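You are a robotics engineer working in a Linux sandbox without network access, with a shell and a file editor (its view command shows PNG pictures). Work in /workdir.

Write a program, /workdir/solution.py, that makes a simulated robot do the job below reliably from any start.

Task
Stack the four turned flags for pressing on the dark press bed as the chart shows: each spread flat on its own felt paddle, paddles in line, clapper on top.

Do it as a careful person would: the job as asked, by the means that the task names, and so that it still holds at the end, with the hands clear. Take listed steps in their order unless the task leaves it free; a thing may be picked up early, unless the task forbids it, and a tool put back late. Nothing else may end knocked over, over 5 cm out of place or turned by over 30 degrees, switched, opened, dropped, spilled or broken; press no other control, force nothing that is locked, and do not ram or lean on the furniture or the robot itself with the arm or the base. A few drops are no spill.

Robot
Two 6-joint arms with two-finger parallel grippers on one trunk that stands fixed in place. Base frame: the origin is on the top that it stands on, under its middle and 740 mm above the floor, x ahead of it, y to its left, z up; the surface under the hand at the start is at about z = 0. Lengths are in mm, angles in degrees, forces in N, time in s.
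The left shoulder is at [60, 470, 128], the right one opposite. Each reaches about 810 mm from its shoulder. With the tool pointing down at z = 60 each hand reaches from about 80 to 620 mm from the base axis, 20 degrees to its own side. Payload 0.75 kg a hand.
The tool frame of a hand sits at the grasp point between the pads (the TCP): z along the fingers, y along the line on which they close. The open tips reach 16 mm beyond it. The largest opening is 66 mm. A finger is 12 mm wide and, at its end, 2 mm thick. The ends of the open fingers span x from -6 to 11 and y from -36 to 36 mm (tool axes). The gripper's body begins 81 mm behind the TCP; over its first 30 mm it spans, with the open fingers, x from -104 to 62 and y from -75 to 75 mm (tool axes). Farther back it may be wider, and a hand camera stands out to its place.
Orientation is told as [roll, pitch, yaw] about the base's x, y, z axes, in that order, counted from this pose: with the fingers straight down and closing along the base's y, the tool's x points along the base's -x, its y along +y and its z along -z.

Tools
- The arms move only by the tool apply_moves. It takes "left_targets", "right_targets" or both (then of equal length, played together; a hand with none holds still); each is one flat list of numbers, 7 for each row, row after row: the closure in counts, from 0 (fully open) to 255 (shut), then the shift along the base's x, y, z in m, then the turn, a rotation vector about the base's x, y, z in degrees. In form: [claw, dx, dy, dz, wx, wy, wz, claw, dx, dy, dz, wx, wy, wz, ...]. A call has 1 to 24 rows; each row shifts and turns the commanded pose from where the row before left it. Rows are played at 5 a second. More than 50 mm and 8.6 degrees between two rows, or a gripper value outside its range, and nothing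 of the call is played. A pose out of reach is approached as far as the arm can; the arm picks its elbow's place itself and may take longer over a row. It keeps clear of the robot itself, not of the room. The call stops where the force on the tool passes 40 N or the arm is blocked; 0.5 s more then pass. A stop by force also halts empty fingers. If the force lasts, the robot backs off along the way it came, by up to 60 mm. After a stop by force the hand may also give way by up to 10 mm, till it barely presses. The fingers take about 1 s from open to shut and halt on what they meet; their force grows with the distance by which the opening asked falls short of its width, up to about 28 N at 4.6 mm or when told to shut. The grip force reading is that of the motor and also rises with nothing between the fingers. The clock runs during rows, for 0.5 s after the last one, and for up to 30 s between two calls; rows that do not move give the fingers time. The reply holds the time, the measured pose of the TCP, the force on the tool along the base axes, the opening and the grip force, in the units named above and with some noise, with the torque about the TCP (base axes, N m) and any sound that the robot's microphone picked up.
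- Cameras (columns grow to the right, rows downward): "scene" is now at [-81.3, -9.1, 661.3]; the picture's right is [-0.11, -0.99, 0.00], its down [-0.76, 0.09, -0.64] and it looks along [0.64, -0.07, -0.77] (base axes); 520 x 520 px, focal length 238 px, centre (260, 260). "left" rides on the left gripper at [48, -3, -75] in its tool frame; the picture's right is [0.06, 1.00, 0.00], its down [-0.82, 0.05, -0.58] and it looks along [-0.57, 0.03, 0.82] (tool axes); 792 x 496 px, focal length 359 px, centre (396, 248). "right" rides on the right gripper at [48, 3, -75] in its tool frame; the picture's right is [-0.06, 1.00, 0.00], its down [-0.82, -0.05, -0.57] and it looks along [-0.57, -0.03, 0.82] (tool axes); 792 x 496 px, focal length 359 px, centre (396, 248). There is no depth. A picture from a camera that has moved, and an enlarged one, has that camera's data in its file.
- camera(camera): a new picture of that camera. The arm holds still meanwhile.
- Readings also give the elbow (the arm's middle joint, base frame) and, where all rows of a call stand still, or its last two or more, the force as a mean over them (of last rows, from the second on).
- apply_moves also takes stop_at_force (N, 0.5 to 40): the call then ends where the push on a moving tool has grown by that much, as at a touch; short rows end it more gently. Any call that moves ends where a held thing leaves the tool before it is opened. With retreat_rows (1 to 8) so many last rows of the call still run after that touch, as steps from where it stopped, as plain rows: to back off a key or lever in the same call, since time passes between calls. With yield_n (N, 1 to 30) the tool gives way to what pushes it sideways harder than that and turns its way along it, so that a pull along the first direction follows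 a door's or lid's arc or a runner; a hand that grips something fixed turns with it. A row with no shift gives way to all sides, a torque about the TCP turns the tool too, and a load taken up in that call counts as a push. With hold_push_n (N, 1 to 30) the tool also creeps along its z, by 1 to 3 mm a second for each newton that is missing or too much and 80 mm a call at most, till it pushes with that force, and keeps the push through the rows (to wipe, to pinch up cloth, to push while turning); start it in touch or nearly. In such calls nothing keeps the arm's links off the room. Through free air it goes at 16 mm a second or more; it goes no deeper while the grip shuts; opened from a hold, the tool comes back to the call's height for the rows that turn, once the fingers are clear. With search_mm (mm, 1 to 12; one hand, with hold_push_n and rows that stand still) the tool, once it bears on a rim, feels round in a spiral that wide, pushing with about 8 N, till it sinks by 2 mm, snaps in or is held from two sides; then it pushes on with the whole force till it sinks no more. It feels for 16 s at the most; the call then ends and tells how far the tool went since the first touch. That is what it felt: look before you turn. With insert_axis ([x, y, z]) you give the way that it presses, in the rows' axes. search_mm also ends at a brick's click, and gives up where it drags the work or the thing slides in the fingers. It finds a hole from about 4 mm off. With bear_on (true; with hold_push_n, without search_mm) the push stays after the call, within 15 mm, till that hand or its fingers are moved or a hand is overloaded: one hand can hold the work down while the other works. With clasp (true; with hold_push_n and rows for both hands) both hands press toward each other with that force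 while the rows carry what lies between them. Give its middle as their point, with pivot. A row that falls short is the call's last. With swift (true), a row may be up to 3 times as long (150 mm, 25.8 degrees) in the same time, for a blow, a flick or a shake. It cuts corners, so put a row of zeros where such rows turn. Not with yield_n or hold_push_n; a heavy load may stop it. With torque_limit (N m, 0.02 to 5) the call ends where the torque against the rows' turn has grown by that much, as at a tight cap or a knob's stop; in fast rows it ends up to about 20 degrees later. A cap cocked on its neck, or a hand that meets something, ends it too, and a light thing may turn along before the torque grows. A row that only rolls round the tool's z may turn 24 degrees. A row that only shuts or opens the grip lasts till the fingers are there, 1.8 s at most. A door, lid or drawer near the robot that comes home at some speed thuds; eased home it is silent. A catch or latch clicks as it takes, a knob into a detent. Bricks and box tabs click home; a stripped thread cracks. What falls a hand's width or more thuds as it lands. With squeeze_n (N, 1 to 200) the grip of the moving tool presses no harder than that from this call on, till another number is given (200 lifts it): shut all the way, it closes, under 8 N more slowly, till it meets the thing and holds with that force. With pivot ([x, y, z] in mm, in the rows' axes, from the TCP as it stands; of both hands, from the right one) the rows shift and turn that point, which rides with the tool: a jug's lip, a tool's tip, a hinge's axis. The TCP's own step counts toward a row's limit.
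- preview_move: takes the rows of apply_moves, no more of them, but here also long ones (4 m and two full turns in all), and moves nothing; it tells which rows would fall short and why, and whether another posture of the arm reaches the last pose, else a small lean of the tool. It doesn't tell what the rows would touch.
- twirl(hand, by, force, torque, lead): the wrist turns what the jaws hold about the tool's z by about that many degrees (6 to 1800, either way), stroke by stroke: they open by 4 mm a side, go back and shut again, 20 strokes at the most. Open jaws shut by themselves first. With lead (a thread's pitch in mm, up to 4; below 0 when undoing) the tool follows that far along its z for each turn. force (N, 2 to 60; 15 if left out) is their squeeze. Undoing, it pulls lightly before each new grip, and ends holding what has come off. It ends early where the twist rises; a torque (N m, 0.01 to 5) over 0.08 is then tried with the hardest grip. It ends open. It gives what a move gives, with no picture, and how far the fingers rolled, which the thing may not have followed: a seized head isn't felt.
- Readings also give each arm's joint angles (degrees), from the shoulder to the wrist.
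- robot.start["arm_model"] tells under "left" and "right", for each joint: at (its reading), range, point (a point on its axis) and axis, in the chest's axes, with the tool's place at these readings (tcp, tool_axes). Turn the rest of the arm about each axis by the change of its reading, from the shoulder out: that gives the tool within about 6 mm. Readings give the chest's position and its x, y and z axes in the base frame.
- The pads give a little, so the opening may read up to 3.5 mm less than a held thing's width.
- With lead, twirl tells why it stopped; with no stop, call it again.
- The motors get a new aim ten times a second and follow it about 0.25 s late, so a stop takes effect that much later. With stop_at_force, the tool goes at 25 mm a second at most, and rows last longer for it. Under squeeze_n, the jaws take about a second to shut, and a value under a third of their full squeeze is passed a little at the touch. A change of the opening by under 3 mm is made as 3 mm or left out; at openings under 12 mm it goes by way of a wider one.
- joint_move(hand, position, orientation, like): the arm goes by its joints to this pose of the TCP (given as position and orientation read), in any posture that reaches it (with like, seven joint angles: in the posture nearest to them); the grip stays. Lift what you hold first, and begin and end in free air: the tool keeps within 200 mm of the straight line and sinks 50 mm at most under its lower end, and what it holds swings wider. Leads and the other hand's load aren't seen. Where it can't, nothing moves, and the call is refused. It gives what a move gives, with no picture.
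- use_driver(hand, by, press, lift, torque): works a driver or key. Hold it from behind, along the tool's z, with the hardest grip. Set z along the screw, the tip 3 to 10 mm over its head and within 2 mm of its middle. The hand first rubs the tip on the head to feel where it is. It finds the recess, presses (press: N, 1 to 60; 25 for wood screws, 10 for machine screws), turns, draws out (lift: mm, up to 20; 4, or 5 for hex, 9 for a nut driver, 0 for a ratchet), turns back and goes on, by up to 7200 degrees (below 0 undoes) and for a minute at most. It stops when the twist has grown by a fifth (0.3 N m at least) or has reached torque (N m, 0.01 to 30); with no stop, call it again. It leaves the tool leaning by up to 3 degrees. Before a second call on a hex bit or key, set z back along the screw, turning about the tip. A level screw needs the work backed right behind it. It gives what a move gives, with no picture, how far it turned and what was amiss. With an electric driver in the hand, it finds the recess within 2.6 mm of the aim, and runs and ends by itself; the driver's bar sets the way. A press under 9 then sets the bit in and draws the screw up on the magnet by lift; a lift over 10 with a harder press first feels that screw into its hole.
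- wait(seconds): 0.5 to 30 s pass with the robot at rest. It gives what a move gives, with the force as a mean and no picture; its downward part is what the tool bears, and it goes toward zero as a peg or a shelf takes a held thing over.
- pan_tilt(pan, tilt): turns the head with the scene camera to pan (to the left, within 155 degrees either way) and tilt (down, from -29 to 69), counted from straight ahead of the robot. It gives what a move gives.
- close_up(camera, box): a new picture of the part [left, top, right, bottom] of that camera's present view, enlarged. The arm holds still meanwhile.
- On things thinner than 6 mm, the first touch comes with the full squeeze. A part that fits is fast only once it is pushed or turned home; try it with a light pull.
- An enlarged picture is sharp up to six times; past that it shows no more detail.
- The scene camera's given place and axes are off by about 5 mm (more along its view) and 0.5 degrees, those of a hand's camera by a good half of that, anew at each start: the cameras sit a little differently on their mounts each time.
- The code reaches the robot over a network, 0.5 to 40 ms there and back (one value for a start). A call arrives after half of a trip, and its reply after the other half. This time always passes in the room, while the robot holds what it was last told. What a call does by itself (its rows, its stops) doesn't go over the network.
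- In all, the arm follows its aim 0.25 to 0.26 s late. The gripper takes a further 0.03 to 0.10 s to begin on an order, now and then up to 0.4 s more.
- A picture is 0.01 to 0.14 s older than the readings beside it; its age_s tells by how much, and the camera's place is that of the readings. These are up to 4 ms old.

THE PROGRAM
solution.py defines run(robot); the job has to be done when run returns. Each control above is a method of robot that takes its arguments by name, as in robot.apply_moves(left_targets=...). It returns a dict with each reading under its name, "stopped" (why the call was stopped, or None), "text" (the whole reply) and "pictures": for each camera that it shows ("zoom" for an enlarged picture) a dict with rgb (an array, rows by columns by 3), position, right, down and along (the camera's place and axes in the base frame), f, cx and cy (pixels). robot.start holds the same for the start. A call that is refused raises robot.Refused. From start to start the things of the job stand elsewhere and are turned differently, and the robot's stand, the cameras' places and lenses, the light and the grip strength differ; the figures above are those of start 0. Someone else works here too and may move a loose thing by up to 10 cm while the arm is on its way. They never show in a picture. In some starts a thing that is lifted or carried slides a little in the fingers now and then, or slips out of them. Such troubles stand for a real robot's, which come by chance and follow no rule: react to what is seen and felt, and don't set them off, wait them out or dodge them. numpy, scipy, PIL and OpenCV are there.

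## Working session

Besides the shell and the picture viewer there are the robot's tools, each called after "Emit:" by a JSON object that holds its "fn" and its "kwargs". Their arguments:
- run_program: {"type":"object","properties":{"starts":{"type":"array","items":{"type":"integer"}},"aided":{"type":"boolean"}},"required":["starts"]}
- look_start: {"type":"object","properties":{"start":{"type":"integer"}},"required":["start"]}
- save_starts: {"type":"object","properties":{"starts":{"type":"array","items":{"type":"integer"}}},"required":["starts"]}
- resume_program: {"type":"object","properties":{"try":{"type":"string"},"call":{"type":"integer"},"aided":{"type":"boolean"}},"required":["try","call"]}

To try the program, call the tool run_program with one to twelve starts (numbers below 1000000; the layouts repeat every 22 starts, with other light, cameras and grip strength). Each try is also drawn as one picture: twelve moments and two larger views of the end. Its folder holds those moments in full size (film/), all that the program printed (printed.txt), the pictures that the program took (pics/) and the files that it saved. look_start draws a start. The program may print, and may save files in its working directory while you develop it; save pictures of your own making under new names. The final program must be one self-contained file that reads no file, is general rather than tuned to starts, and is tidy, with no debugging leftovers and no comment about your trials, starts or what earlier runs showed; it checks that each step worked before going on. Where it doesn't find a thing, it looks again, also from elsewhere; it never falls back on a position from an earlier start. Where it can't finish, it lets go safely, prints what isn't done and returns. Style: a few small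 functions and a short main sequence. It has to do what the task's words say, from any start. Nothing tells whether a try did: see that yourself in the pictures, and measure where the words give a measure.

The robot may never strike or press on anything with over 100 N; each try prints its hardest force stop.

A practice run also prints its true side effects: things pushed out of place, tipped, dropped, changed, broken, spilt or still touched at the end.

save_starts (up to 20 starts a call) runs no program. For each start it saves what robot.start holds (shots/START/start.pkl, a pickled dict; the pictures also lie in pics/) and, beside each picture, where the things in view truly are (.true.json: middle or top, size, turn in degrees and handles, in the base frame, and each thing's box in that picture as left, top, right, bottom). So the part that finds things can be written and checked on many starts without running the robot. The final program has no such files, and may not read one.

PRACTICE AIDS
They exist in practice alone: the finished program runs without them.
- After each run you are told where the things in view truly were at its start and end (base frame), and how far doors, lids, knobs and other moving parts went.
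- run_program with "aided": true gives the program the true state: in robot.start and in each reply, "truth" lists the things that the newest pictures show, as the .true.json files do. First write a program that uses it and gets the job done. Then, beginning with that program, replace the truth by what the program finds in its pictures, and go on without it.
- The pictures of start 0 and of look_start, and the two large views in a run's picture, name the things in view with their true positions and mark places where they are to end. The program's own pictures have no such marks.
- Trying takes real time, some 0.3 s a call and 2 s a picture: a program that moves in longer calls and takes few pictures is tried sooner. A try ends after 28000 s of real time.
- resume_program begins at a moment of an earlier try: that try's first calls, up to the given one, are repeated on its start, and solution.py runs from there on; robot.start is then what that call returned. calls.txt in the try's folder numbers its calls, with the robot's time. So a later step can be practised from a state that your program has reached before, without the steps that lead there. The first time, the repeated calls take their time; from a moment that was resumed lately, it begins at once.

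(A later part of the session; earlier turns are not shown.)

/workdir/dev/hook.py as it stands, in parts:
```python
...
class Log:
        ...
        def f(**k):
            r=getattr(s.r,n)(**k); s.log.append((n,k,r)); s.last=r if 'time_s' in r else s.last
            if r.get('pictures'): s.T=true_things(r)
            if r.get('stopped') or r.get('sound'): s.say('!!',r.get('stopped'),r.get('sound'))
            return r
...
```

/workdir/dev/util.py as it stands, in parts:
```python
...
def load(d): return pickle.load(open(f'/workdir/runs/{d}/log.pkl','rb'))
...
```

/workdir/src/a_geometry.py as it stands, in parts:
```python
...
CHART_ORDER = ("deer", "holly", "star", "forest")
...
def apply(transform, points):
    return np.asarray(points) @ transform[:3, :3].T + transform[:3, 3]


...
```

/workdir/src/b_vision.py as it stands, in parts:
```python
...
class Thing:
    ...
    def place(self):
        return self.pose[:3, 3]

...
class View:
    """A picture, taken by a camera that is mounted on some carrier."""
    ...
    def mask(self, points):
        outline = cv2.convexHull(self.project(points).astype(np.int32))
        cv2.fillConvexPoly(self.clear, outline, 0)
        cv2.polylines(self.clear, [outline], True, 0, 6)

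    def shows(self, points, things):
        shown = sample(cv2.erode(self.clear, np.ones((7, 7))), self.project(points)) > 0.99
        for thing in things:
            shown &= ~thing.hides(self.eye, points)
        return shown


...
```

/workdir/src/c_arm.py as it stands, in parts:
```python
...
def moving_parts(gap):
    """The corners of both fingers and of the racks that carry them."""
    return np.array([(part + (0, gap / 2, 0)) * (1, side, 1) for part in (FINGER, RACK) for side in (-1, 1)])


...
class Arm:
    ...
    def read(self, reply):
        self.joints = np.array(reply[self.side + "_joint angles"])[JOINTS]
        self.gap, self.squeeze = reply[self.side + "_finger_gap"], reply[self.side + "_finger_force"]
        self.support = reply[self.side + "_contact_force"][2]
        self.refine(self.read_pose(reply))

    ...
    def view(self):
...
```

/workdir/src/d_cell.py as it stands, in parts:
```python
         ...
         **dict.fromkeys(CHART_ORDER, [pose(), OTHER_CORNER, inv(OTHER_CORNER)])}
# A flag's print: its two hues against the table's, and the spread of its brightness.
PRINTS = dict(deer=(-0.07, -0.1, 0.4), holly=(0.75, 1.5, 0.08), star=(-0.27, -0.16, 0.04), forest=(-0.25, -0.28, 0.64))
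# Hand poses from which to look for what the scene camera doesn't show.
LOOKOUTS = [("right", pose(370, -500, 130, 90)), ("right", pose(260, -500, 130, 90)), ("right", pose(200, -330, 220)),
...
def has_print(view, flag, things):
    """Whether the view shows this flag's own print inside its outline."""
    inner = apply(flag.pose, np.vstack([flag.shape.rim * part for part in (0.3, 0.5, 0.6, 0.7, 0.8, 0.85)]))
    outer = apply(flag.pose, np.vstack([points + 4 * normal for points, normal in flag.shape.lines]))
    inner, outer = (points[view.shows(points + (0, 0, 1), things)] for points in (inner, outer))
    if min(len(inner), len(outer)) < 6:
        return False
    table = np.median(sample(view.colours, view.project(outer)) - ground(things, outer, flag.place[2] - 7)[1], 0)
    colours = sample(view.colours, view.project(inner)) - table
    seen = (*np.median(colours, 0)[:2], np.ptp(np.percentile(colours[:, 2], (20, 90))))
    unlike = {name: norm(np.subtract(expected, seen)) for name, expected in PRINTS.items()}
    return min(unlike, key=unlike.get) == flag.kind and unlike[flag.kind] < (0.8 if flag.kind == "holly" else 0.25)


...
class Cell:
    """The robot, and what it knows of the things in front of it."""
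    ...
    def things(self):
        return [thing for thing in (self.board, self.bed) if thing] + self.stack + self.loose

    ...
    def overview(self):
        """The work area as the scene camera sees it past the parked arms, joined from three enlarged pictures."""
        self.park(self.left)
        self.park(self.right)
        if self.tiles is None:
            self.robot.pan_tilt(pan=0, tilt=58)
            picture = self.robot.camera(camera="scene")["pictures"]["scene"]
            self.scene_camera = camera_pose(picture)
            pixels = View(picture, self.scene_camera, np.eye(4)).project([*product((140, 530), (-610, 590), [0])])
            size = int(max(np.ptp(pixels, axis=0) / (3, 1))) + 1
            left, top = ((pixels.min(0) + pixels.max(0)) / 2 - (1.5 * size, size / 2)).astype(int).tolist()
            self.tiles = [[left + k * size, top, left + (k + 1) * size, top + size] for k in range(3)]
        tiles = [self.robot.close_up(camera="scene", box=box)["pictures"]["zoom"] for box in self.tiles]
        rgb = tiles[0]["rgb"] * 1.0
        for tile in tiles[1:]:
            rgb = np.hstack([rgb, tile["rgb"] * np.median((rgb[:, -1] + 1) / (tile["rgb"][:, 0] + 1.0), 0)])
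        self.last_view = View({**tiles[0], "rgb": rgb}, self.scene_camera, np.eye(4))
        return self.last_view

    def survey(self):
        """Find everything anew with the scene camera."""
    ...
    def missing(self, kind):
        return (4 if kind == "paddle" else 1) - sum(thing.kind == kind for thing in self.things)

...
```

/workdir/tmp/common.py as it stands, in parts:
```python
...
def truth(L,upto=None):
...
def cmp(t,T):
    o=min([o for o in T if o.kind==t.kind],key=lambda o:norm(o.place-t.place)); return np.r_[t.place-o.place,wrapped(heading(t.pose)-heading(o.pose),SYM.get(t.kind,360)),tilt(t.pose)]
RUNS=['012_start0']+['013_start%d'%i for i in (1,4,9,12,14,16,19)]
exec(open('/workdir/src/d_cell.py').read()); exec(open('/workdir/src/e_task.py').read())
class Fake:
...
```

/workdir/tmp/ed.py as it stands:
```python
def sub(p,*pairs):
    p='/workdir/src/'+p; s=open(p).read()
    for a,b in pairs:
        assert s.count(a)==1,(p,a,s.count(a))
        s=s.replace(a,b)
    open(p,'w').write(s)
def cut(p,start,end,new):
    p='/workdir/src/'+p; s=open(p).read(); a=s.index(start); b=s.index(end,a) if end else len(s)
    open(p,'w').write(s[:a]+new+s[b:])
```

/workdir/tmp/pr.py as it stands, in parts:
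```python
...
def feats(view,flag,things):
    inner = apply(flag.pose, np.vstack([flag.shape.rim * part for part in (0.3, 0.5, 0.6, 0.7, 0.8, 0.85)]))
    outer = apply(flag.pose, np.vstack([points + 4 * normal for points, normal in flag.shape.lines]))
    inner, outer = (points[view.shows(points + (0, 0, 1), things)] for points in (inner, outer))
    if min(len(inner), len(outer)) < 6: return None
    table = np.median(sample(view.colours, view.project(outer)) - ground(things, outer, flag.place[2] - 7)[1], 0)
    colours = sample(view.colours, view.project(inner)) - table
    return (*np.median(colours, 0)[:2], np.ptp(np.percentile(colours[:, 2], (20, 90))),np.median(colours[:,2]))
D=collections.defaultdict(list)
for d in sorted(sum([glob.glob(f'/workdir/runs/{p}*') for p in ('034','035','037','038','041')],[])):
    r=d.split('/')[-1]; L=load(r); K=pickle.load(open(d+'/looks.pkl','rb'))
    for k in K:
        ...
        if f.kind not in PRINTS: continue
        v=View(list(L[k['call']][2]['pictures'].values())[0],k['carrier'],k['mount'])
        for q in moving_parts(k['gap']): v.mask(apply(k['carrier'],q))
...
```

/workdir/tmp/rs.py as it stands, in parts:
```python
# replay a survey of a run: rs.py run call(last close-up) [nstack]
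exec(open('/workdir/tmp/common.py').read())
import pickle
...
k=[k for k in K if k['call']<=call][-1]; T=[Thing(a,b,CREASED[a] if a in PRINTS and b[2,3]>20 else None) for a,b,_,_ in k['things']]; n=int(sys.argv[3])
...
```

```bash
cd /workdir && python3 - <<'E'
exec(open('tmp/ed.py').read())
sub('d_cell.py',
('''# A flag's print: its two hues against the table's, and the spread of its brightness.
PRINTS = dict(deer=(-0.07, -0.1, 0.4), holly=(0.75, 1.5, 0.08), star=(-0.27, -0.16, 0.04), forest=(-0.25, -0.28, 0.64))
''','''# A flag's print: its two hues and its brightness against the table's, and the spread of its brightness.
PRINTS = dict(deer=(-0.1, -0.11, -0.18, 0.41), holly=(0.72, 1.5, -0.37, 0.08),
              star=(-0.27, -0.17, 0.13, 0.05), forest=(-0.27, -0.31, -0.38, 0.65))
'''),
("seen = (*np.median(colours, 0)[:2], np.ptp","seen = (*np.median(colours, 0), np.ptp"),
('if flag.kind == "holly" else 0.25)','if flag.kind == "holly" else 0.27)'))
E
cat > tmp/reg.py <<'E'
# first surveys of recorded runs against the truth
exec(open('/workdir/tmp/common.py').read())
import os
os.environ['OMP_NUM_THREADS']='1'
R=sorted(sum([glob.glob(f'/workdir/runs/{p}*') for p in sys.argv[2:]],[]))[int(sys.argv[1])::2]
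for d in R:
    r=d.split('/')[-1]; L=load(r)
    if L[0][2]['time_s']>1: continue
    c=Cell(Fake(L)); t=time.time(); c.survey(); z=[i for i,(n,_,_) in enumerate(L) if n=='close_up'][2]; T=truth(L,z+1)
    bad=[]
    for x in c.things[1:]:
        if not any(o.kind==x.kind for o in T): bad.append(x.kind+'?'); continue
        e=cmp(x,T)
        if norm(e[:2])>24 or abs(e[3])>8: bad.append('%s%s'%(x.kind,e.round()))
    print(r[1:].replace('_start',':'),'miss',[k[:3] for k in('paddle','clapper',*CHART_ORDER) if c.missing(k)],*bad,end=' | ',flush=True)
E
export OMP_NUM_THREADS=1; (python3 tmp/reg.py 0 034 035 037 038 041 > tmp/o1.txt & python3 tmp/reg.py 1 034 035 037 038 041 > tmp/o2.txt; wait); cat tmp/o1.txt tmp/o2.txt; echo; python3 tmp/rs.py 042_start19 37 4; cp tmp/res.pkl tmp/res19.pkl; python3 tmp/mkres.py 038_start6 228; sed -n '216,232p' runs/038_start6/calls.txt | tr '\n' ';';  awk '$1>=216 && $1<=232' runs/038_start6/dev.txt | grep -v step | cut -c1-110
```

```text
34:0 miss ['sta'] | 34:18 miss ['sta'] holly[ -0.  -5.   0. 138.   0.] | 35:1 miss ['sta'] | 35:14 miss [] | 35:19 miss [] | 37:10 miss [] | 37:13 miss ['sta'] | 37:17 miss [] | 37:6 miss ['sta'] clapper[-169.  192.   13.   81.    0.] | 38:10 miss [] | 38:15 miss [] | 38:6 miss ['sta'] | 41:17 miss [] | 41:3 miss [] | 34:1 miss ['sta'] | 34:2 miss [] | 35:13 miss ['sta'] | 35:16 miss ['sta'] | 35:5 miss ['hol', 'sta'] | 37:11 miss [] clapper[-181. -406.   24.   81.    0.] | 37:15 miss [] clapper[-140.  193.   13.   89.    0.] | 37:5 miss ['hol', 'sta'] | 37:8 miss [] | 38:12 miss [] | 38:17 miss [] | 38:9 miss [] | 41:19 miss [] | 41:6 miss ['sta'] clapper[-169.  191.   13.   81.    0.] | 
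 find holly 60 [([324, -186, 60], 39, 0, 52, 66)]
 find paddle 49 [([289, -192, 49], 61, 0, 126, 180)]
 find paddle 12 [([248, 475, 12], -69, 0, 175, 180), ([284, 1, 12], 1, 0, 167, 180)]
 find clapper 12 [([448, 72, 12], 90, 0, 83, 84)]
 find star 23 [([306, 0, 23], -1, 0, 55, 66)]
 find forest 0 [([255, -472, 0], -18, 0, 63, 68)]
2 ['hol', 'pad', 'pad', 'pad', 'cla', 'sta', 'for'] False
038_start6 228 6 ['board', 'bed', 'paddle', 'deer', 'paddle', 'holly', 'paddle', 'star', 'paddle', 'clapper', 'forest']
216 285.0 s apply_moves;217 285.9 s apply_moves;218 286.0 s camera;219 290.9 s apply_moves;220 290.9 s camera;221 292.1 s apply_moves;222 292.1 s camera;223 293.0 s apply_moves;224 293.9 s apply_moves;225 294.6 s apply_moves;226 295.5 s apply_moves;227 296.2 s apply_moves;228 297.5 s apply_moves;229 298.6 s apply_moves;230 300.2 s apply_moves;231 301.1 s apply_moves;232 301.1 s camera;216 t285   hold gap 29.2
217 t286     move l (276 324 59|79 t0.2) n1 [ 1.2 -0.9  2.6 -0.3 -0.3  0. ] F [-0.  0. -6.]
218 t286   look l [ 0.2  0.4  0.3  0.  -0.   0. ] 199/225 paddle 26/26 (290 405 39|79 t0.7) err[5 5 1|-1] T0 
218 t286   grip change [ 0.7 -0.1  0.1 -0.   0.6 -0.2] gap 29.2
219 t291     move l (200 -0 59|-0 t0.6) n1 [ 0.2 -0.8  1.4 -0.7 -0.4 -0.5] F [-4. 12. -2.]
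220 t291   look l [-1.3  0.2 -0.1  0.1 -0.   0. ] 245/271 paddle 26/26 (282 2 38|0 t0.9) err[7 -0 0|-1] T1 
220 t291   grip change [-0.1 -0.  -0.  -0.  -0.1 -0. ] gap 29.2
221 t292     move l (200 -0 45|-0 t0.5) n1 [ 0.5  0.6  0.5  0.1 -0.1 -0.1] F [ 2. -2.  3.]
222 t292   look l [-0.   0.2 -0.2  0.1 -0.   0.1] 228/254 paddle 26/26 (282 -0 25|0 t0.1) err[6 -1 0|-1] T1 
222 t292   grip change [-0.  0.  0.  0. -0.  0.] gap 29.2
223 t293     move l (200 -0 40|-0 t0.5) n1 [ 0.5 -0.3  0.3  0.1 -0.  -0.2] F [ 0. -2.  2.]
228 t298     press (200 -1 29|-0 t0.4) gap 29.2 F [1.1, -2.7, 3.8]
230 t300     move l (200 -0 88|-0 t0.5) n1 [ 0.8 -1.1  5.1 -0.7 -0.2  0. ] F [ 1.  1. -5.]
232 t301   look l [ 0.1  1.7  0.   0.1 -0.1  0.2] 359/389 paddle 156/175 (282 0 11|-0 t0.2) err[6 1 -1|-0] T0 
232 t301 move_rigid right paddle (281 0 12|-0 t0.0) grip (-82 0 19|0 t0.0) to (344 -248 75|-22 t0.0)
```

```bash
cd /workdir && grep -m1 survey runs/041_start6/dev.txt | cut -c150-; grep -n "clapper" runs/041_start6/dev.txt | head -5 | cut -c1-140; cat > tmp/pc.py <<'E'
exec(open('/workdir/tmp/pr.py').read().split("D=coll")[0].replace("    inner, outer = (points[view.shows(points + (0, 0, 1), things)]","    inner=inner+(0,0,30)\n    inner, outer = (points[view.shows(points + (0, 0, 1), things)]"))
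np.set_printoptions(precision=2); D=collections.defaultdict(list)
for d in sorted(sum([glob.glob(f'/workdir/runs/{p}*') for p in ('037','038','041')],[]))[int(sys.argv[1])::2]:
    r=d.split('/')[-1]; L=load(r); K=pickle.load(open(d+'/looks.pkl','rb'))
    for k in K:
        if k['target'] is None or k['gap']<60: continue
        T=[Thing(a,b) for a,b,_,_ in k['things']]; f=T[k['target']]
        if f.kind!='clapper': continue
        v=View(list(L[k['call']][2]['pictures'].values())[0],k['carrier'],k['mount'])
        for q in moving_parts(k['gap']): v.mask(apply(k['carrier'],q))
        x=feats(v,f,[t for t in T if t is not f])
        if x: D['hand','stack' if f.place[2]>30 else 'board'].append(x)
    F=Fake(L); c=Cell(F); _p=plausible
    def plausible(view,thing,things,height):
        ok=_p(view,thing,things,height)
        if ok and thing.kind=='clapper':
            z=[i for i,(n,_,_) in enumerate(L) if n=='close_up'][2]; e=cmp(thing,truth(L,z+1)); x=feats(view,thing,things)
            D['scene','true' if norm(e[:2])<25 else 'false'].append(x); 
            if norm(e[:2])>25 or thing.matched<.8*thing.shown: print(r,norm(e[:2]).round(),thing.matched,thing.shown,np.array(x))
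        return ok
    c.survey(); plausible=_p
    z=[i for i,(n,_,_) in enumerate(L) if n=='close_up']
    if K and z[-1]>K[-1]['call']:
        F.z=[L[i][2] for i in z[-3:]]; v=c.overview(); T=[Thing(a,b) for a,b,_,_ in K[-1]['things']]; f=[t for t in T if t.kind=='clapper'][0]
        if f.place[2]>60: D['scene','stack'].append(feats(v,f,[t for t in T if t is not f]))
for k in sorted(D): A=np.array(D[k]); print(k,len(A),A.min(0),np.median(A,0),A.max(0))
E
export OMP_NUM_THREADS=1; (python3 tmp/pc.py 0 > tmp/o1.txt & python3 tmp/pc.py 1 > tmp/o2.txt; wait); cat tmp/o1.txt tmp/o2.txt
```

```text
04 12|79 t0.0) cla(272 203 25|171 t0.0) dee(389 -504 -0|-0 t0.0) hol(263 -394 -0|-3 t0.0) for(255 -517 -0|-18 t0.0)
354:304 t391 move_rigid right clapper (447 12 12|90 t0.0) grip (-7 0 52|0 t24.0) to (345 -243 88|160 t0.0)
356:306 t394   look r [-0.8 -1.2 -1.7 -0.  -0.2  0.1] 376/434 clapper 57/63 (446 12 12|89 t0.0) err[5 -0 0|-1] T0 
359:309 t395   look r [-0.5 -1.8  0.4 -0.1 -0.2  0. ] 371/429 clapper 48/56 (446 12 12|89 t0.0) err[5 0 -0|-1] T0 
363:314 t401   look r [-1.7 -1.8  0.2 -0.1 -0.1  0.1] 256/314 clapper 48/56 (448 10 111|89 t0.5) err[5 -2 -0|-1] T0 
366:316 t404   look r [-0.2 -1.5 -0.6  0.1 -0.2 -0. ] 225/283 clapper 48/56 (345 -245 117|160 t0.6) err[4 -3 -1|-0] T1 
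037_start6 5.0 56 84 [0.13 0.11 0.26 0.  ]
037_start6 255.0 57 84 [-0.44 -0.23  0.03 -0.09]
038_start15 2.0 65 84 [0.11 0.1  0.23 0.01]
038_start6 5.0 62 84 [0.12 0.09 0.23 0.01]
038_start6 255.0 57 84 [-0.44 -0.23  0.03 -0.09]
('hand', 'board') 29 [-0.66 -0.43  0.09 -0.06] [-0.61 -0.39  0.12 -0.03] [-0.57 -0.38  0.18  0.02]
('hand', 'stack') 9 [-0.45 -0.24  0.08 -0.15] [-0.41 -0.22  0.1  -0.13] [-0.33 -0.18  0.14 -0.12]
('scene', 'false') 2 [-0.44 -0.23  0.03 -0.09] [-0.44 -0.23  0.03 -0.09] [-0.44 -0.23  0.03 -0.09]
('scene', 'stack') 7 [-0.35 -0.15  0.12 -0.11] [-0.3  -0.13  0.21 -0.04] [0.01 0.03 0.24 0.25]
('scene', 'true') 9 [-0.01  0.01  0.12  0.  ] [0.12 0.1  0.24 0.01] [0.18 0.15 0.3  0.04]
037_start11 2.0 61 84 [0.15 0.13 0.22 0.02]
037_start11 361.0 57 84 [ 0.02  0.17  0.04 -0.12]
037_start11 445.0 57 62 [ 0.01  0.16  0.05 -0.17]
037_start15 2.0 62 84 [0.12 0.11 0.24 0.01]
037_start15 238.0 64 84 [-0.44 -0.23  0.03 -0.11]
041_start6 5.0 62 84 [ 0.12  0.09  0.25 -0.  ]
041_start6 255.0 63 84 [-0.44 -0.23  0.03 -0.09]
('hand', 'board') 32 [-0.65 -0.42  0.09 -0.06] [-0.6  -0.39  0.11 -0.03] [0.   0.01 0.17 0.09]
('hand', 'stack') 25 [-0.46 -0.25  0.08 -0.15] [-0.38 -0.2   0.1  -0.13] [-0.31 -0.07  0.14 -0.06]
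('scene', 'false') 4 [-0.44 -0.23  0.03 -0.17] [-0.21 -0.04  0.04 -0.12] [ 0.02  0.17  0.05 -0.09]
('scene', 'stack') 7 [-0.43 -0.24  0.11 -0.08] [-0.27 -0.08  0.19 -0.05] [-0.16 -0.02  0.23 -0.01]
('scene', 'true') 9 [ 0.09  0.09  0.11 -0.  ] [0.12 0.11 0.23 0.02] [0.15 0.13 0.26 0.03]
```

```bash
cd /workdir && sed -i 's/points\[view.shows(points + (0, 0, 1), things)\] for/points[view.shows(points + (0, 0, 1), things+[flag])] for/' tmp/pr.py && python3 - <<'E'
s=open('/workdir/tmp/pc.py').read()
s=s.replace('"    inner, outer = (points[view.shows(points + (0, 0, 1), things)]","    inner=inner+(0,0,30)\\n    inner, outer = (points[view.shows(points + (0, 0, 1), things)]"','"    inner, outer = (points[view","    inner=inner+(0,0,30)\\n    inner, outer = (points[view"')
open('/workdir/tmp/pc.py','w').write(s)
E
export OMP_NUM_THREADS=1; (python3 tmp/pc.py 0 > tmp/o1.txt & python3 tmp/pc.py 1 > tmp/o2.txt; wait); cat tmp/o1.txt tmp/o2.txt | grep -v "^0.* [0-9]\.0 "; sed -n '/^30[0-4] /p' runs/041_start6/dev.txt | cut -c1-140 | head; grep -n "hold gap\|survey\|xx" runs/041_start6/dev.txt | cut -c1-60 | tail -8
```

```text
037_start6 255.0 57 84 [-0.43 -0.23  0.06 -0.05]
038_start6 255.0 57 84 [-0.43 -0.23  0.06 -0.06]
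('hand', 'board') 1 [0.19 0.16 0.07 0.1 ] [0.19 0.16 0.07 0.1 ] [0.19 0.16 0.07 0.1 ]
('scene', 'false') 2 [-0.43 -0.23  0.06 -0.06] [-0.43 -0.23  0.06 -0.05] [-0.43 -0.23  0.06 -0.05]
('scene', 'stack') 7 [-0.3  -0.08  0.08 -0.09] [-0.13  0.01  0.09  0.  ] [0.14 0.31 0.23 0.13]
('scene', 'true') 9 [0.14 0.12 0.08 0.01] [0.15 0.14 0.11 0.04] [0.21 0.19 0.19 0.09]
037_start11 361.0 57 84 [ 0.02  0.17  0.04 -0.07]
037_start11 445.0 57 62 [-0.02  0.15  0.05 -0.15]
037_start15 238.0 64 84 [-0.43 -0.23  0.05 -0.05]
041_start6 255.0 63 84 [-0.43 -0.23  0.07 -0.05]
('hand', 'stack') 1 [-0.02  0.04  0.08  0.29] [-0.02  0.04  0.08  0.29] [-0.02  0.04  0.08  0.29]
('scene', 'false') 4 [-0.43 -0.23  0.04 -0.15] [-0.22 -0.04  0.05 -0.06] [ 0.02  0.17  0.07 -0.05]
('scene', 'stack') 7 [-0.29 -0.08  0.05 -0.06] [-0.25 -0.05  0.1  -0.03] [0.13 0.29 0.11 0.02]
('scene', 'true') 9 [0.14 0.13 0.08 0.01] [0.17 0.14 0.11 0.03] [0.19 0.15 0.12 0.07]
300 t387       step (368 -251 116|70 t0.2) [-1.   1.1  0.7] Fz 3.3
302 t390     move r (367 -252 174|70 t0.2) n1 [ 0.5  0.4  1.8  0.1 -0.  -0. ] F [ 0. -1. -5.]
304 t391   look r [-1.5 -1.6 -0.3  0.  -0.1  0.1] 555/629 forest 61/66 (362 -250 86|-18 t0.0) err[3 2 -2|0] T 1.0
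304 t391   RES forest [[50, -37, 13], [52, 37, 14], [-43, -3, 14]] 1.0 61/66
304 t391   seated True [ 5.8 -0.3  0.   0.   0.   2.2]
304 t391   length forest 90
304 t391   length forest 90
304 t391   length forest 90
304 t391   length forest 90
304 t391   length forest 90
187:167 t227   hold gap 29.2
221:197 t260   hold gap 1.6
250:219 t290   hold gap 2.0
276:237 t315   hold gap 29.2
302:265 t344   hold gap 29.2
335:294 t376   hold gap 7.7
361:312 t399   hold gap 23.6
384:336 t424 survey stack 9 boa(341 44 -0|-1 t0.0) bed(336 -
```

```bash
cd /workdir && wc -l src/*.py && cat src/d_cell.py
```

```text
   71 src/a_geometry.py
  299 src/b_vision.py
  235 src/c_arm.py
  354 src/d_cell.py
  420 src/e_task.py
 1379 total
# ---------------------------------------------------------------- knowing where things are

WORK_AREA = (90, 550, -640, 600)    # least and greatest x, least and greatest y
SCENE_DOUBT = spread(4, 4, 6, 0.5, 0.5, 0.3)
IN_HAND = spread(1, 0.4, 0.8, 0.3, 2, 0.4)
HOVER = 75
# Where to begin a fit of the hand's pose: added doubt, and errors of the three wrist joints.
WRIST_GUESSES = [(0, 0, 0, 0), (0.25, 0, 0, 0), *sorted(product([0.5], (0, -3, 3, -6, 6), (0, -2, 2), (0, -3, 3)), key=norm)]
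# Poses that are easily mistaken for each other.
OTHER_CORNER = pose(33.3, 38, yaw=111) @ pose(-33.3, 38)
ALIKE = {"paddle": [pose(), pose(yaw=180)], "clapper": [pose(), pose(yaw=90)], "bed": [pose()],
         "board": [pose(y=y) for y in range(-16, 17, 8)],
         **dict.fromkeys(CHART_ORDER, [pose(), OTHER_CORNER, inv(OTHER_CORNER)])}
# A flag's print: its two hues and its brightness against the table's, and the spread of its brightness.
PRINTS = dict(deer=(-0.1, -0.11, -0.18, 0.41), holly=(0.72, 1.5, -0.37, 0.08),
              star=(-0.27, -0.17, 0.13, 0.05), forest=(-0.27, -0.31, -0.38, 0.65))
# Hand poses from which to look for what the scene camera doesn't show.
LOOKOUTS = [("right", pose(370, -500, 130, 90)), ("right", pose(260, -500, 130, 90)), ("right", pose(200, -330, 220)),
            ("right", pose(200, -60, 220)), ("left", pose(200, 170, 220)), ("left", pose(300, 400, 220))]


def has_print(view, flag, things):
    """Whether the view shows this flag's own print inside its outline."""
    inner = apply(flag.pose, np.vstack([flag.shape.rim * part for part in (0.3, 0.5, 0.6, 0.7, 0.8, 0.85)]))
    outer = apply(flag.pose, np.vstack([points + 4 * normal for points, normal in flag.shape.lines]))
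    inner, outer = (points[view.shows(points + (0, 0, 1), things)] for points in (inner, outer))
    if min(len(inner), len(outer)) < 6:
        return False
    table = np.median(sample(view.colours, view.project(outer)) - ground(things, outer, flag.place[2] - 7)[1], 0)
    colours = sample(view.colours, view.project(inner)) - table
    seen = (*np.median(colours, 0), np.ptp(np.percentile(colours[:, 2], (20, 90))))
    unlike = {name: norm(np.subtract(expected, seen)) for name, expected in PRINTS.items()}
    return min(unlike, key=unlike.get) == flag.kind and unlike[flag.kind] < (0.8 if flag.kind == "holly" else 0.27)


def laid_length(view, flag, paddle):
    """How far from base to tip the flag covers the felt of the paddle."""
    points = grid(raised(paddle.pose, 11.5), 63, 40, 1)
    colours, shown = sample(view.colours, view.project(points)), view.shows(points, [])
    x, y, _ = np.moveaxis(apply(inv(flag.pose), points), -1, 0)
    felt = np.median(colours[shown & (abs(y) > 0.38 * x + 32)], 0)
    labels = patches(shown & (norm(colours - felt, axis=2) > 0.15))
    return np.ptp(x[labels == np.bincount(labels[labels > 0], minlength=1).argmax()])


def levelled(thing, things, eye, limit):
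    """The thing's pose, laid flat on what is below it if it is well supported and tilts less than the limit."""
    heights = ground(things, apply(thing.pose, [*product((-8, 8), (-8, 8), [0])]), thing.place[2] - 3)[0]
    if not thing.shape.boxes or np.ptp(heights) > 1 or tilt(thing.pose) > limit or abs(thing.place[2] - heights[0]) > 8:
        return thing.pose
    ray = thing.place - eye
    return pose(*thing.place + ray * (heights[0] - thing.place[2]) / ray[2], heading(thing.pose))


def plausible(view, thing, things, height):
    """Whether enough of the thing's outline is seen, in its own colours and on some support."""
    least, share = (200, 0.4) if thing.kind == "board" else (20 if thing.shape.give == 1 else 36, 0.65)
    if thing.matched < max(least, share * thing.shown):
        return False
    if thing.kind in PRINTS:
        return abs(ground(things, thing.place, height - 7)[0] - height) < 4 and has_print(view, thing, things)
    return -15 < ground(things, thing.place)[0] - height < 8


def find(view, things, kind, height, area=WORK_AREA, count=1, camera_doubt=STEADY, shape=None):
    """Up to `count` things of a kind that the view shows in the area, at about this height."""
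    found, carrier = [], view.carrier
    for start in candidates(view, things, shape or SHAPES[kind], height, area, count + 2):
        tries = [Thing(kind, start @ other, shape) for other in ALIKE[kind]]
        for thing in tries:
            thing.pose = fit(view, things + found + [thing], {thing: own_slack(thing)}, camera_doubt)[2][thing]
            view.carrier = carrier
        thing = max(tries, key=lambda one: 3 * one.matched - one.shown)
        taken = any(norm(other.place - thing.place) < 45 for other in things + found if other.kind == kind)
        if not taken and plausible(view, thing, things, height):
            thing.pose = levelled(thing, things, view.eye, 4)
            found.append(thing)
    return sorted(found, key=weakness)[:count]


def weakness(thing):
    return thing.shown - 2 * thing.matched


def around(place, radius):
    return place[0] - radius, place[0] + radius, place[1] - radius, place[1] + radius


def own_slack(thing):
    """The doubt about a thing that is looked for; only the bed and the paddles show their tilt well."""
    return FREE if thing.kind in ("bed", "paddle") else FLAT


def usual_slack(thing):
    return KNOWN if tilt(thing.pose) < 0.8 else FREE / 4


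class Cell:
    """The robot, and what it knows of the things in front of it."""

    def __init__(self, robot):
        self.robot, self.right, self.left = robot, Arm(robot, "right"), Arm(robot, "left")
        self.board = self.bed = self.scene_camera = self.tiles = self.last_view = None
        self.stack = []    # what has been put on the bed for good, lowest first
        self.loose = []
        self.pinched, self.bed_pushed, self.put_aside = set(), 0, 0

    @property
    def things(self):
        return [thing for thing in (self.board, self.bed) if thing] + self.stack + self.loose

    def besides(self, thing):
        return [other for other in self.things if other is not thing]

    @property
    def top(self):
        """The uppermost rigid part of the stack."""
        return [thing for thing in (self.bed, *self.stack) if thing.shape.boxes][-1]

    def riders(self, thing):
        """The flags that lie on a paddle."""
        return [flag for flag in self.things if flag.kind in PRINTS and thing.kind == "paddle"
                and (abs(apply(inv(thing.pose), flag.place) - (0, 0, 12)) < (67, 50, 7)).all()]

    def put(self, thing, origin, goal):
        """Note that a thing has been moved, with any flag on it."""
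        thing.pose = origin
        for one in (*self.riders(thing), thing):
            one.pose = goal @ inv(origin) @ one.pose
            if one in self.stack:
                self.stack.remove(one)
                self.loose.append(one)

    def juts_out(self):
        """Whether the last picture shows felt or light wood beside the stack, where the bed should be bare."""
        if len(self.stack) < 3:
            return False
        view, points = self.last_view, grid(raised(self.bed.pose, 24), 86, 86, 2)
        shown = view.shows(points, [Thing(thing.kind, thing.pose, ROOMY_PADDLE) if thing.kind == "paddle" else thing
                                    for thing in self.besides(self.bed)])
        if not shown.any():
            return False
        colours = sample(view.colours, view.project(points))
        colours = colours - np.median(colours[shown], 0) + COLOURS["bed"]
        unlike = [norm(colours - COLOURS[name], axis=2) for name in ("bed", "felt", "wood")]
        return np.count_nonzero(patches(shown & (np.argmin(unlike, 0) > 0))) > 90

    def overview(self):
        """The work area as the scene camera sees it past the parked arms, joined from three enlarged pictures."""
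        self.park(self.left)
        self.park(self.right)
        if self.tiles is None:
            self.robot.pan_tilt(pan=0, tilt=58)
            picture = self.robot.camera(camera="scene")["pictures"]["scene"]
            self.scene_camera = camera_pose(picture)
            pixels = View(picture, self.scene_camera, np.eye(4)).project([*product((140, 530), (-610, 590), [0])])
            size = int(max(np.ptp(pixels, axis=0) / (3, 1))) + 1
            left, top = ((pixels.min(0) + pixels.max(0)) / 2 - (1.5 * size, size / 2)).astype(int).tolist()
            self.tiles = [[left + k * size, top, left + (k + 1) * size, top + size] for k in range(3)]
        tiles = [self.robot.close_up(camera="scene", box=box)["pictures"]["zoom"] for box in self.tiles]
        rgb = tiles[0]["rgb"] * 1.0
        for tile in tiles[1:]:
            rgb = np.hstack([rgb, tile["rgb"] * np.median((rgb[:, -1] + 1) / (tile["rgb"][:, 0] + 1.0), 0)])
        self.last_view = View({**tiles[0], "rgb": rgb}, self.scene_camera, np.eye(4))
        return self.last_view

    def survey(self):
        """Find everything anew with the scene camera."""
        view, first, self.loose = self.overview(), self.board is None, []
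        if first or not self.in_place(view, self.board, 4):
            self.find_board(view, SCENE_DOUBT if first else STEADY)
        self.find_bed(view)
        stack, upset = list(self.stack), self.juts_out()
        while self.stack and not (self.in_place(view, self.stack[-1]) and self.in_place(view, self.top)):
            gone = self.stack.pop()
            self.loose += find(view, self.things, gone.kind, gone.place[2], around(gone.place, 160), shape=gone.shape)
        self.find_all(view)
        if self.stack != stack and self.missing("paddle") and not upset:    # a poor view doesn't disprove the stack
            self.stack, self.loose = stack, []
            self.find_all(view)
        if first:
            slacks = {thing: usual_slack(thing) / 4 + spread(7, 7, 0, 0, 0, 1) for thing in self.things}
            self.adopt(fit(view, self.things, slacks, SCENE_DOUBT)[2])
            self.scene_camera = view.carrier

    def find_board(self, view, camera_doubt):
        """Find the board, and by its known size correct the scene camera's given pose."""
        for board in find(view, [], "board", 0, camera_doubt=camera_doubt):
            board.pose = fit(view, [board], {board: spread(15, 15, 0.1, 0.03, 0.03, 4)}, camera_doubt)[2][board]
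            self.board = board
        if self.board is None:
            raise Trouble("the board is not to be seen")

    def in_place(self, view, thing, within=12):
        seen = fit(view, self.things, {thing: FLAT})[2][thing]
        return thing.shown < 12 or thing.confirmed and norm(between(thing.pose, seen)) < within

    def find_bed(self, view):
        """Find the bed, and carry the stack along if the bed has moved."""
        if self.stack and self.in_place(view, self.bed):
            return
        beds = find(view, [self.board] + self.stack, "bed", 12)
        if not beds:
            raise Trouble("the press bed is not to be seen")
        now, self.bed = beds[0].pose, self.bed or beds[0]
        now = now @ pose(yaw=90 * round(wrapped(heading(self.bed.pose) - heading(now)) / 90))
        for thing in self.stack:
            thing.pose = now @ inv(self.bed.pose) @ thing.pose
        self.bed.pose = now

    def missing(self, kind):
        return (4 if kind == "paddle" else 1) - sum(thing.kind == kind for thing in self.things)

    def find_all(self, view):
        for kind in ("paddle", "clapper", *CHART_ORDER):
            self.find_loose(view, kind)

    def find_loose(self, view, kind, area=WORK_AREA):
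        """Find what is missing of a kind: on the board, on the table, or on top of something else."""
        levels = [(12, area), (0, area)] + [
            (thing.place[2] + thing.shape.boxes[0][3] - 2 * (kind in PRINTS), around(thing.place, 130))
            for thing in dict.fromkeys((self.top, self.bed, *self.loose)) if thing.kind in ("bed", "paddle")]
        shape, count, found = CREASED[kind] if kind in self.pinched else None, self.missing(kind), []
        for height, where in levels:
            if sum(thing.matched > 0.75 * thing.shown for thing in found) < count:
                found += find(view, self.things + found, kind, height, where, count, shape=shape)
        self.loose += sorted(found, key=weakness)[:count]

    def seek(self, kind):
        """The loose things of a kind; the hands look for them if none is known."""
        for side, lookout in (*LOOKOUTS, (None, None)):
            if known := [thing for thing in self.loose if thing.kind == kind]:
                return known
            if side:
                self.travel(arm := getattr(self, side), lookout)
                self.find_loose(self.look(arm), kind, around(apply(lookout, (100, 0, 0)), 220))
        raise Trouble(f"no {kind} is to be seen")

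    def adopt(self, poses):
        """Take over fitted poses; what lay flat keeps its height."""
        for thing, seen in poses.items():
            if thing.confirmed:
                thing.pose = seen if tilt(thing.pose) > 0.8 else pose(*seen[:2, 3], thing.place[2], heading(seen))

    def landmarks(self, arm):
        """What a hand can go by: neither its load, nor flags shrunk by a pinch, nor covered paddles."""
        things = self.besides(arm.load)
        covered = [thing for thing in self.stack if ground(things, thing.place)[0] > thing.place[2] + 20]
        return [thing for thing in things if thing.kind not in self.pinched and thing not in covered]

    def align(self, arm, view, slacks, landmarks):
        """Correct the arm's pose by a view; if that fits badly, try with more doubt and with the wrist bent."""
        error, doubt, shares = arm.error, arm.doubt, {}

        def attempt(more_doubt, *bend):
            arm.error, arm.doubt = error + np.pad(bend, (3, 6)), doubt + more_doubt * arm.first_doubt
            view.carrier = arm.pose
            correction, remaining, poses = fit(view, self.things, slacks, arm.pose_doubt)
            arm.learn(correction, remaining)
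            matched, shown = np.sum([(thing.matched, thing.shown) for thing in landmarks], 0)
            return matched / max(shown, 80) if any(bend) else (matched + 18) / (shown + 18), poses

        for guess in WRIST_GUESSES:
            shares[guess], poses = attempt(*guess)
            if shares[guess] > (0.8 if any(guess[1:]) or not error.any() else 0.48):
                return poses
        share, poses = attempt(*max(shares, key=shares.get))
        if share < 0.55:
            arm.error, arm.doubt = error, doubt
            raise Trouble(f"the {arm.side} hand's picture doesn't show things where they were")
        return poses

    def look(self, arm, target=None):
        """Take a picture with the hand; correct by it the poses of the arm and of the things near it."""
        view = self.last_view = arm.view()
        if arm.load:
            self.see_load(arm, view)
        slacks = {thing: FLAT if thing is self.top else usual_slack(thing) for thing in self.landmarks(arm)}
        others = [thing for thing in slacks if thing is not target]
        if target in slacks:
            slacks[target] = own_slack(target)
        poses = self.align(arm, view, slacks, others)
        self.adopt({thing: poses[thing] for thing in others[1:] if norm(thing.place - arm.pose[:3, 3]) < 220})
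        if target and target not in slacks:
            poses = fit(view, self.things, {target: FLAT})[2]
        if target and target.confirmed and target.shape.boxes:
            target.pose = poses[target]
        elif target:
            self.adopt({target: poses[target]})
        return view

    def see_load(self, arm, view):
        """Measure by its felt how a paddle sits between the pads, which let it slide and swing but not twist."""
        load, axes = arm.load, arm.pose[:3, :3]
        load.pose = arm.pose @ inv(arm.grip)
        if load.kind != "paddle":
            return
        felt = Thing("felt", arm.pose @ inv(arm.first_grip))
        lever = felt.place - apply(arm.pose, (0, 0, -16))
        effect = np.block([[axes, np.radians(np.cross(axes.T, lever)).T], [0 * axes, axes]])
        for scale in (1, 12):
            seen = fit(view, [felt], {felt: scale * effect @ IN_HAND @ effect.T})[2][felt]
            load.matched, load.shown = felt.matched, felt.shown
            if felt.matched >= 0.55 * felt.shown:
                load.pose, arm.grip = seen, inv(seen) @ arm.pose
                return
        raise Trouble("the paddle has slipped in the fingers")

    def locate(self, arm, thing):
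        """Bring a thing's pose up to date with the hand's camera; returns how far it changed."""
        before, others = thing.pose, self.besides(thing)
        view = self.look(arm, thing)
        if not thing.confirmed or thing.kind in PRINTS and thing.matched < 0.8 * thing.shown:
            found = find(view, others, thing.kind, thing.place[2], around(thing.place, 125), shape=thing.shape)
            if found and (not thing.confirmed or found[0].matched > thing.matched + 5):
                thing.pose = found[0].pose
            elif not thing.confirmed:
                raise Trouble(f"the {thing.kind} is not where it was")
        thing.pose = levelled(thing, others, view.eye, 2.5)
        return norm(between(before, thing.pose))

    def height_along(self, start, end, width, but=None):
        """The highest thing within some width of a straight way."""
        return ground(self.besides(but), np.linspace(start[:3, 3], end[:3, 3], 30), margin=width)[0].max()

    def travel(self, arm, hand):
        """Take the empty hand to a pose, over whatever stands on the way and with the other arm clear."""
        if hand[1, 3] * arm.pivots[1, 1] < 400 * 470:
            self.park(self.left if arm is self.right else self.right)
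        here = arm.pose
        if norm(between(here, hand)[[0, 1, 5]]) > 20:
            safe = self.height_along(here, hand, 70) + 45
            for end in (here, hand):
                if end[2, 3] < safe - 5:
                    arm.move(raised(end, safe - end[2, 3]))
        if arm.line(arm.joints, hand) is None:
            arm.move(pose(360, (here[1, 3] + hand[1, 3]) / 2, 200))
        arm.move(hand)

    def park(self, arm):
        rest = pose(340, np.sign(arm.pivots[1, 1]) * 450, 290)
        if norm(between(arm.pose, rest)) > 40:
            self.travel(arm, rest)

    def approach(self, arm, thing, grip):
        """Bring the open hand close over a grip on the thing; False if the thing turns out to have moved."""
        for height, allowed in ((HOVER, 20), (25, 8)):
            self.travel(arm, thing.pose @ grip @ pose(z=height))
            arm.fingers(WIDEST)
            if self.locate(arm, thing) > allowed:
                return False
        return True
```

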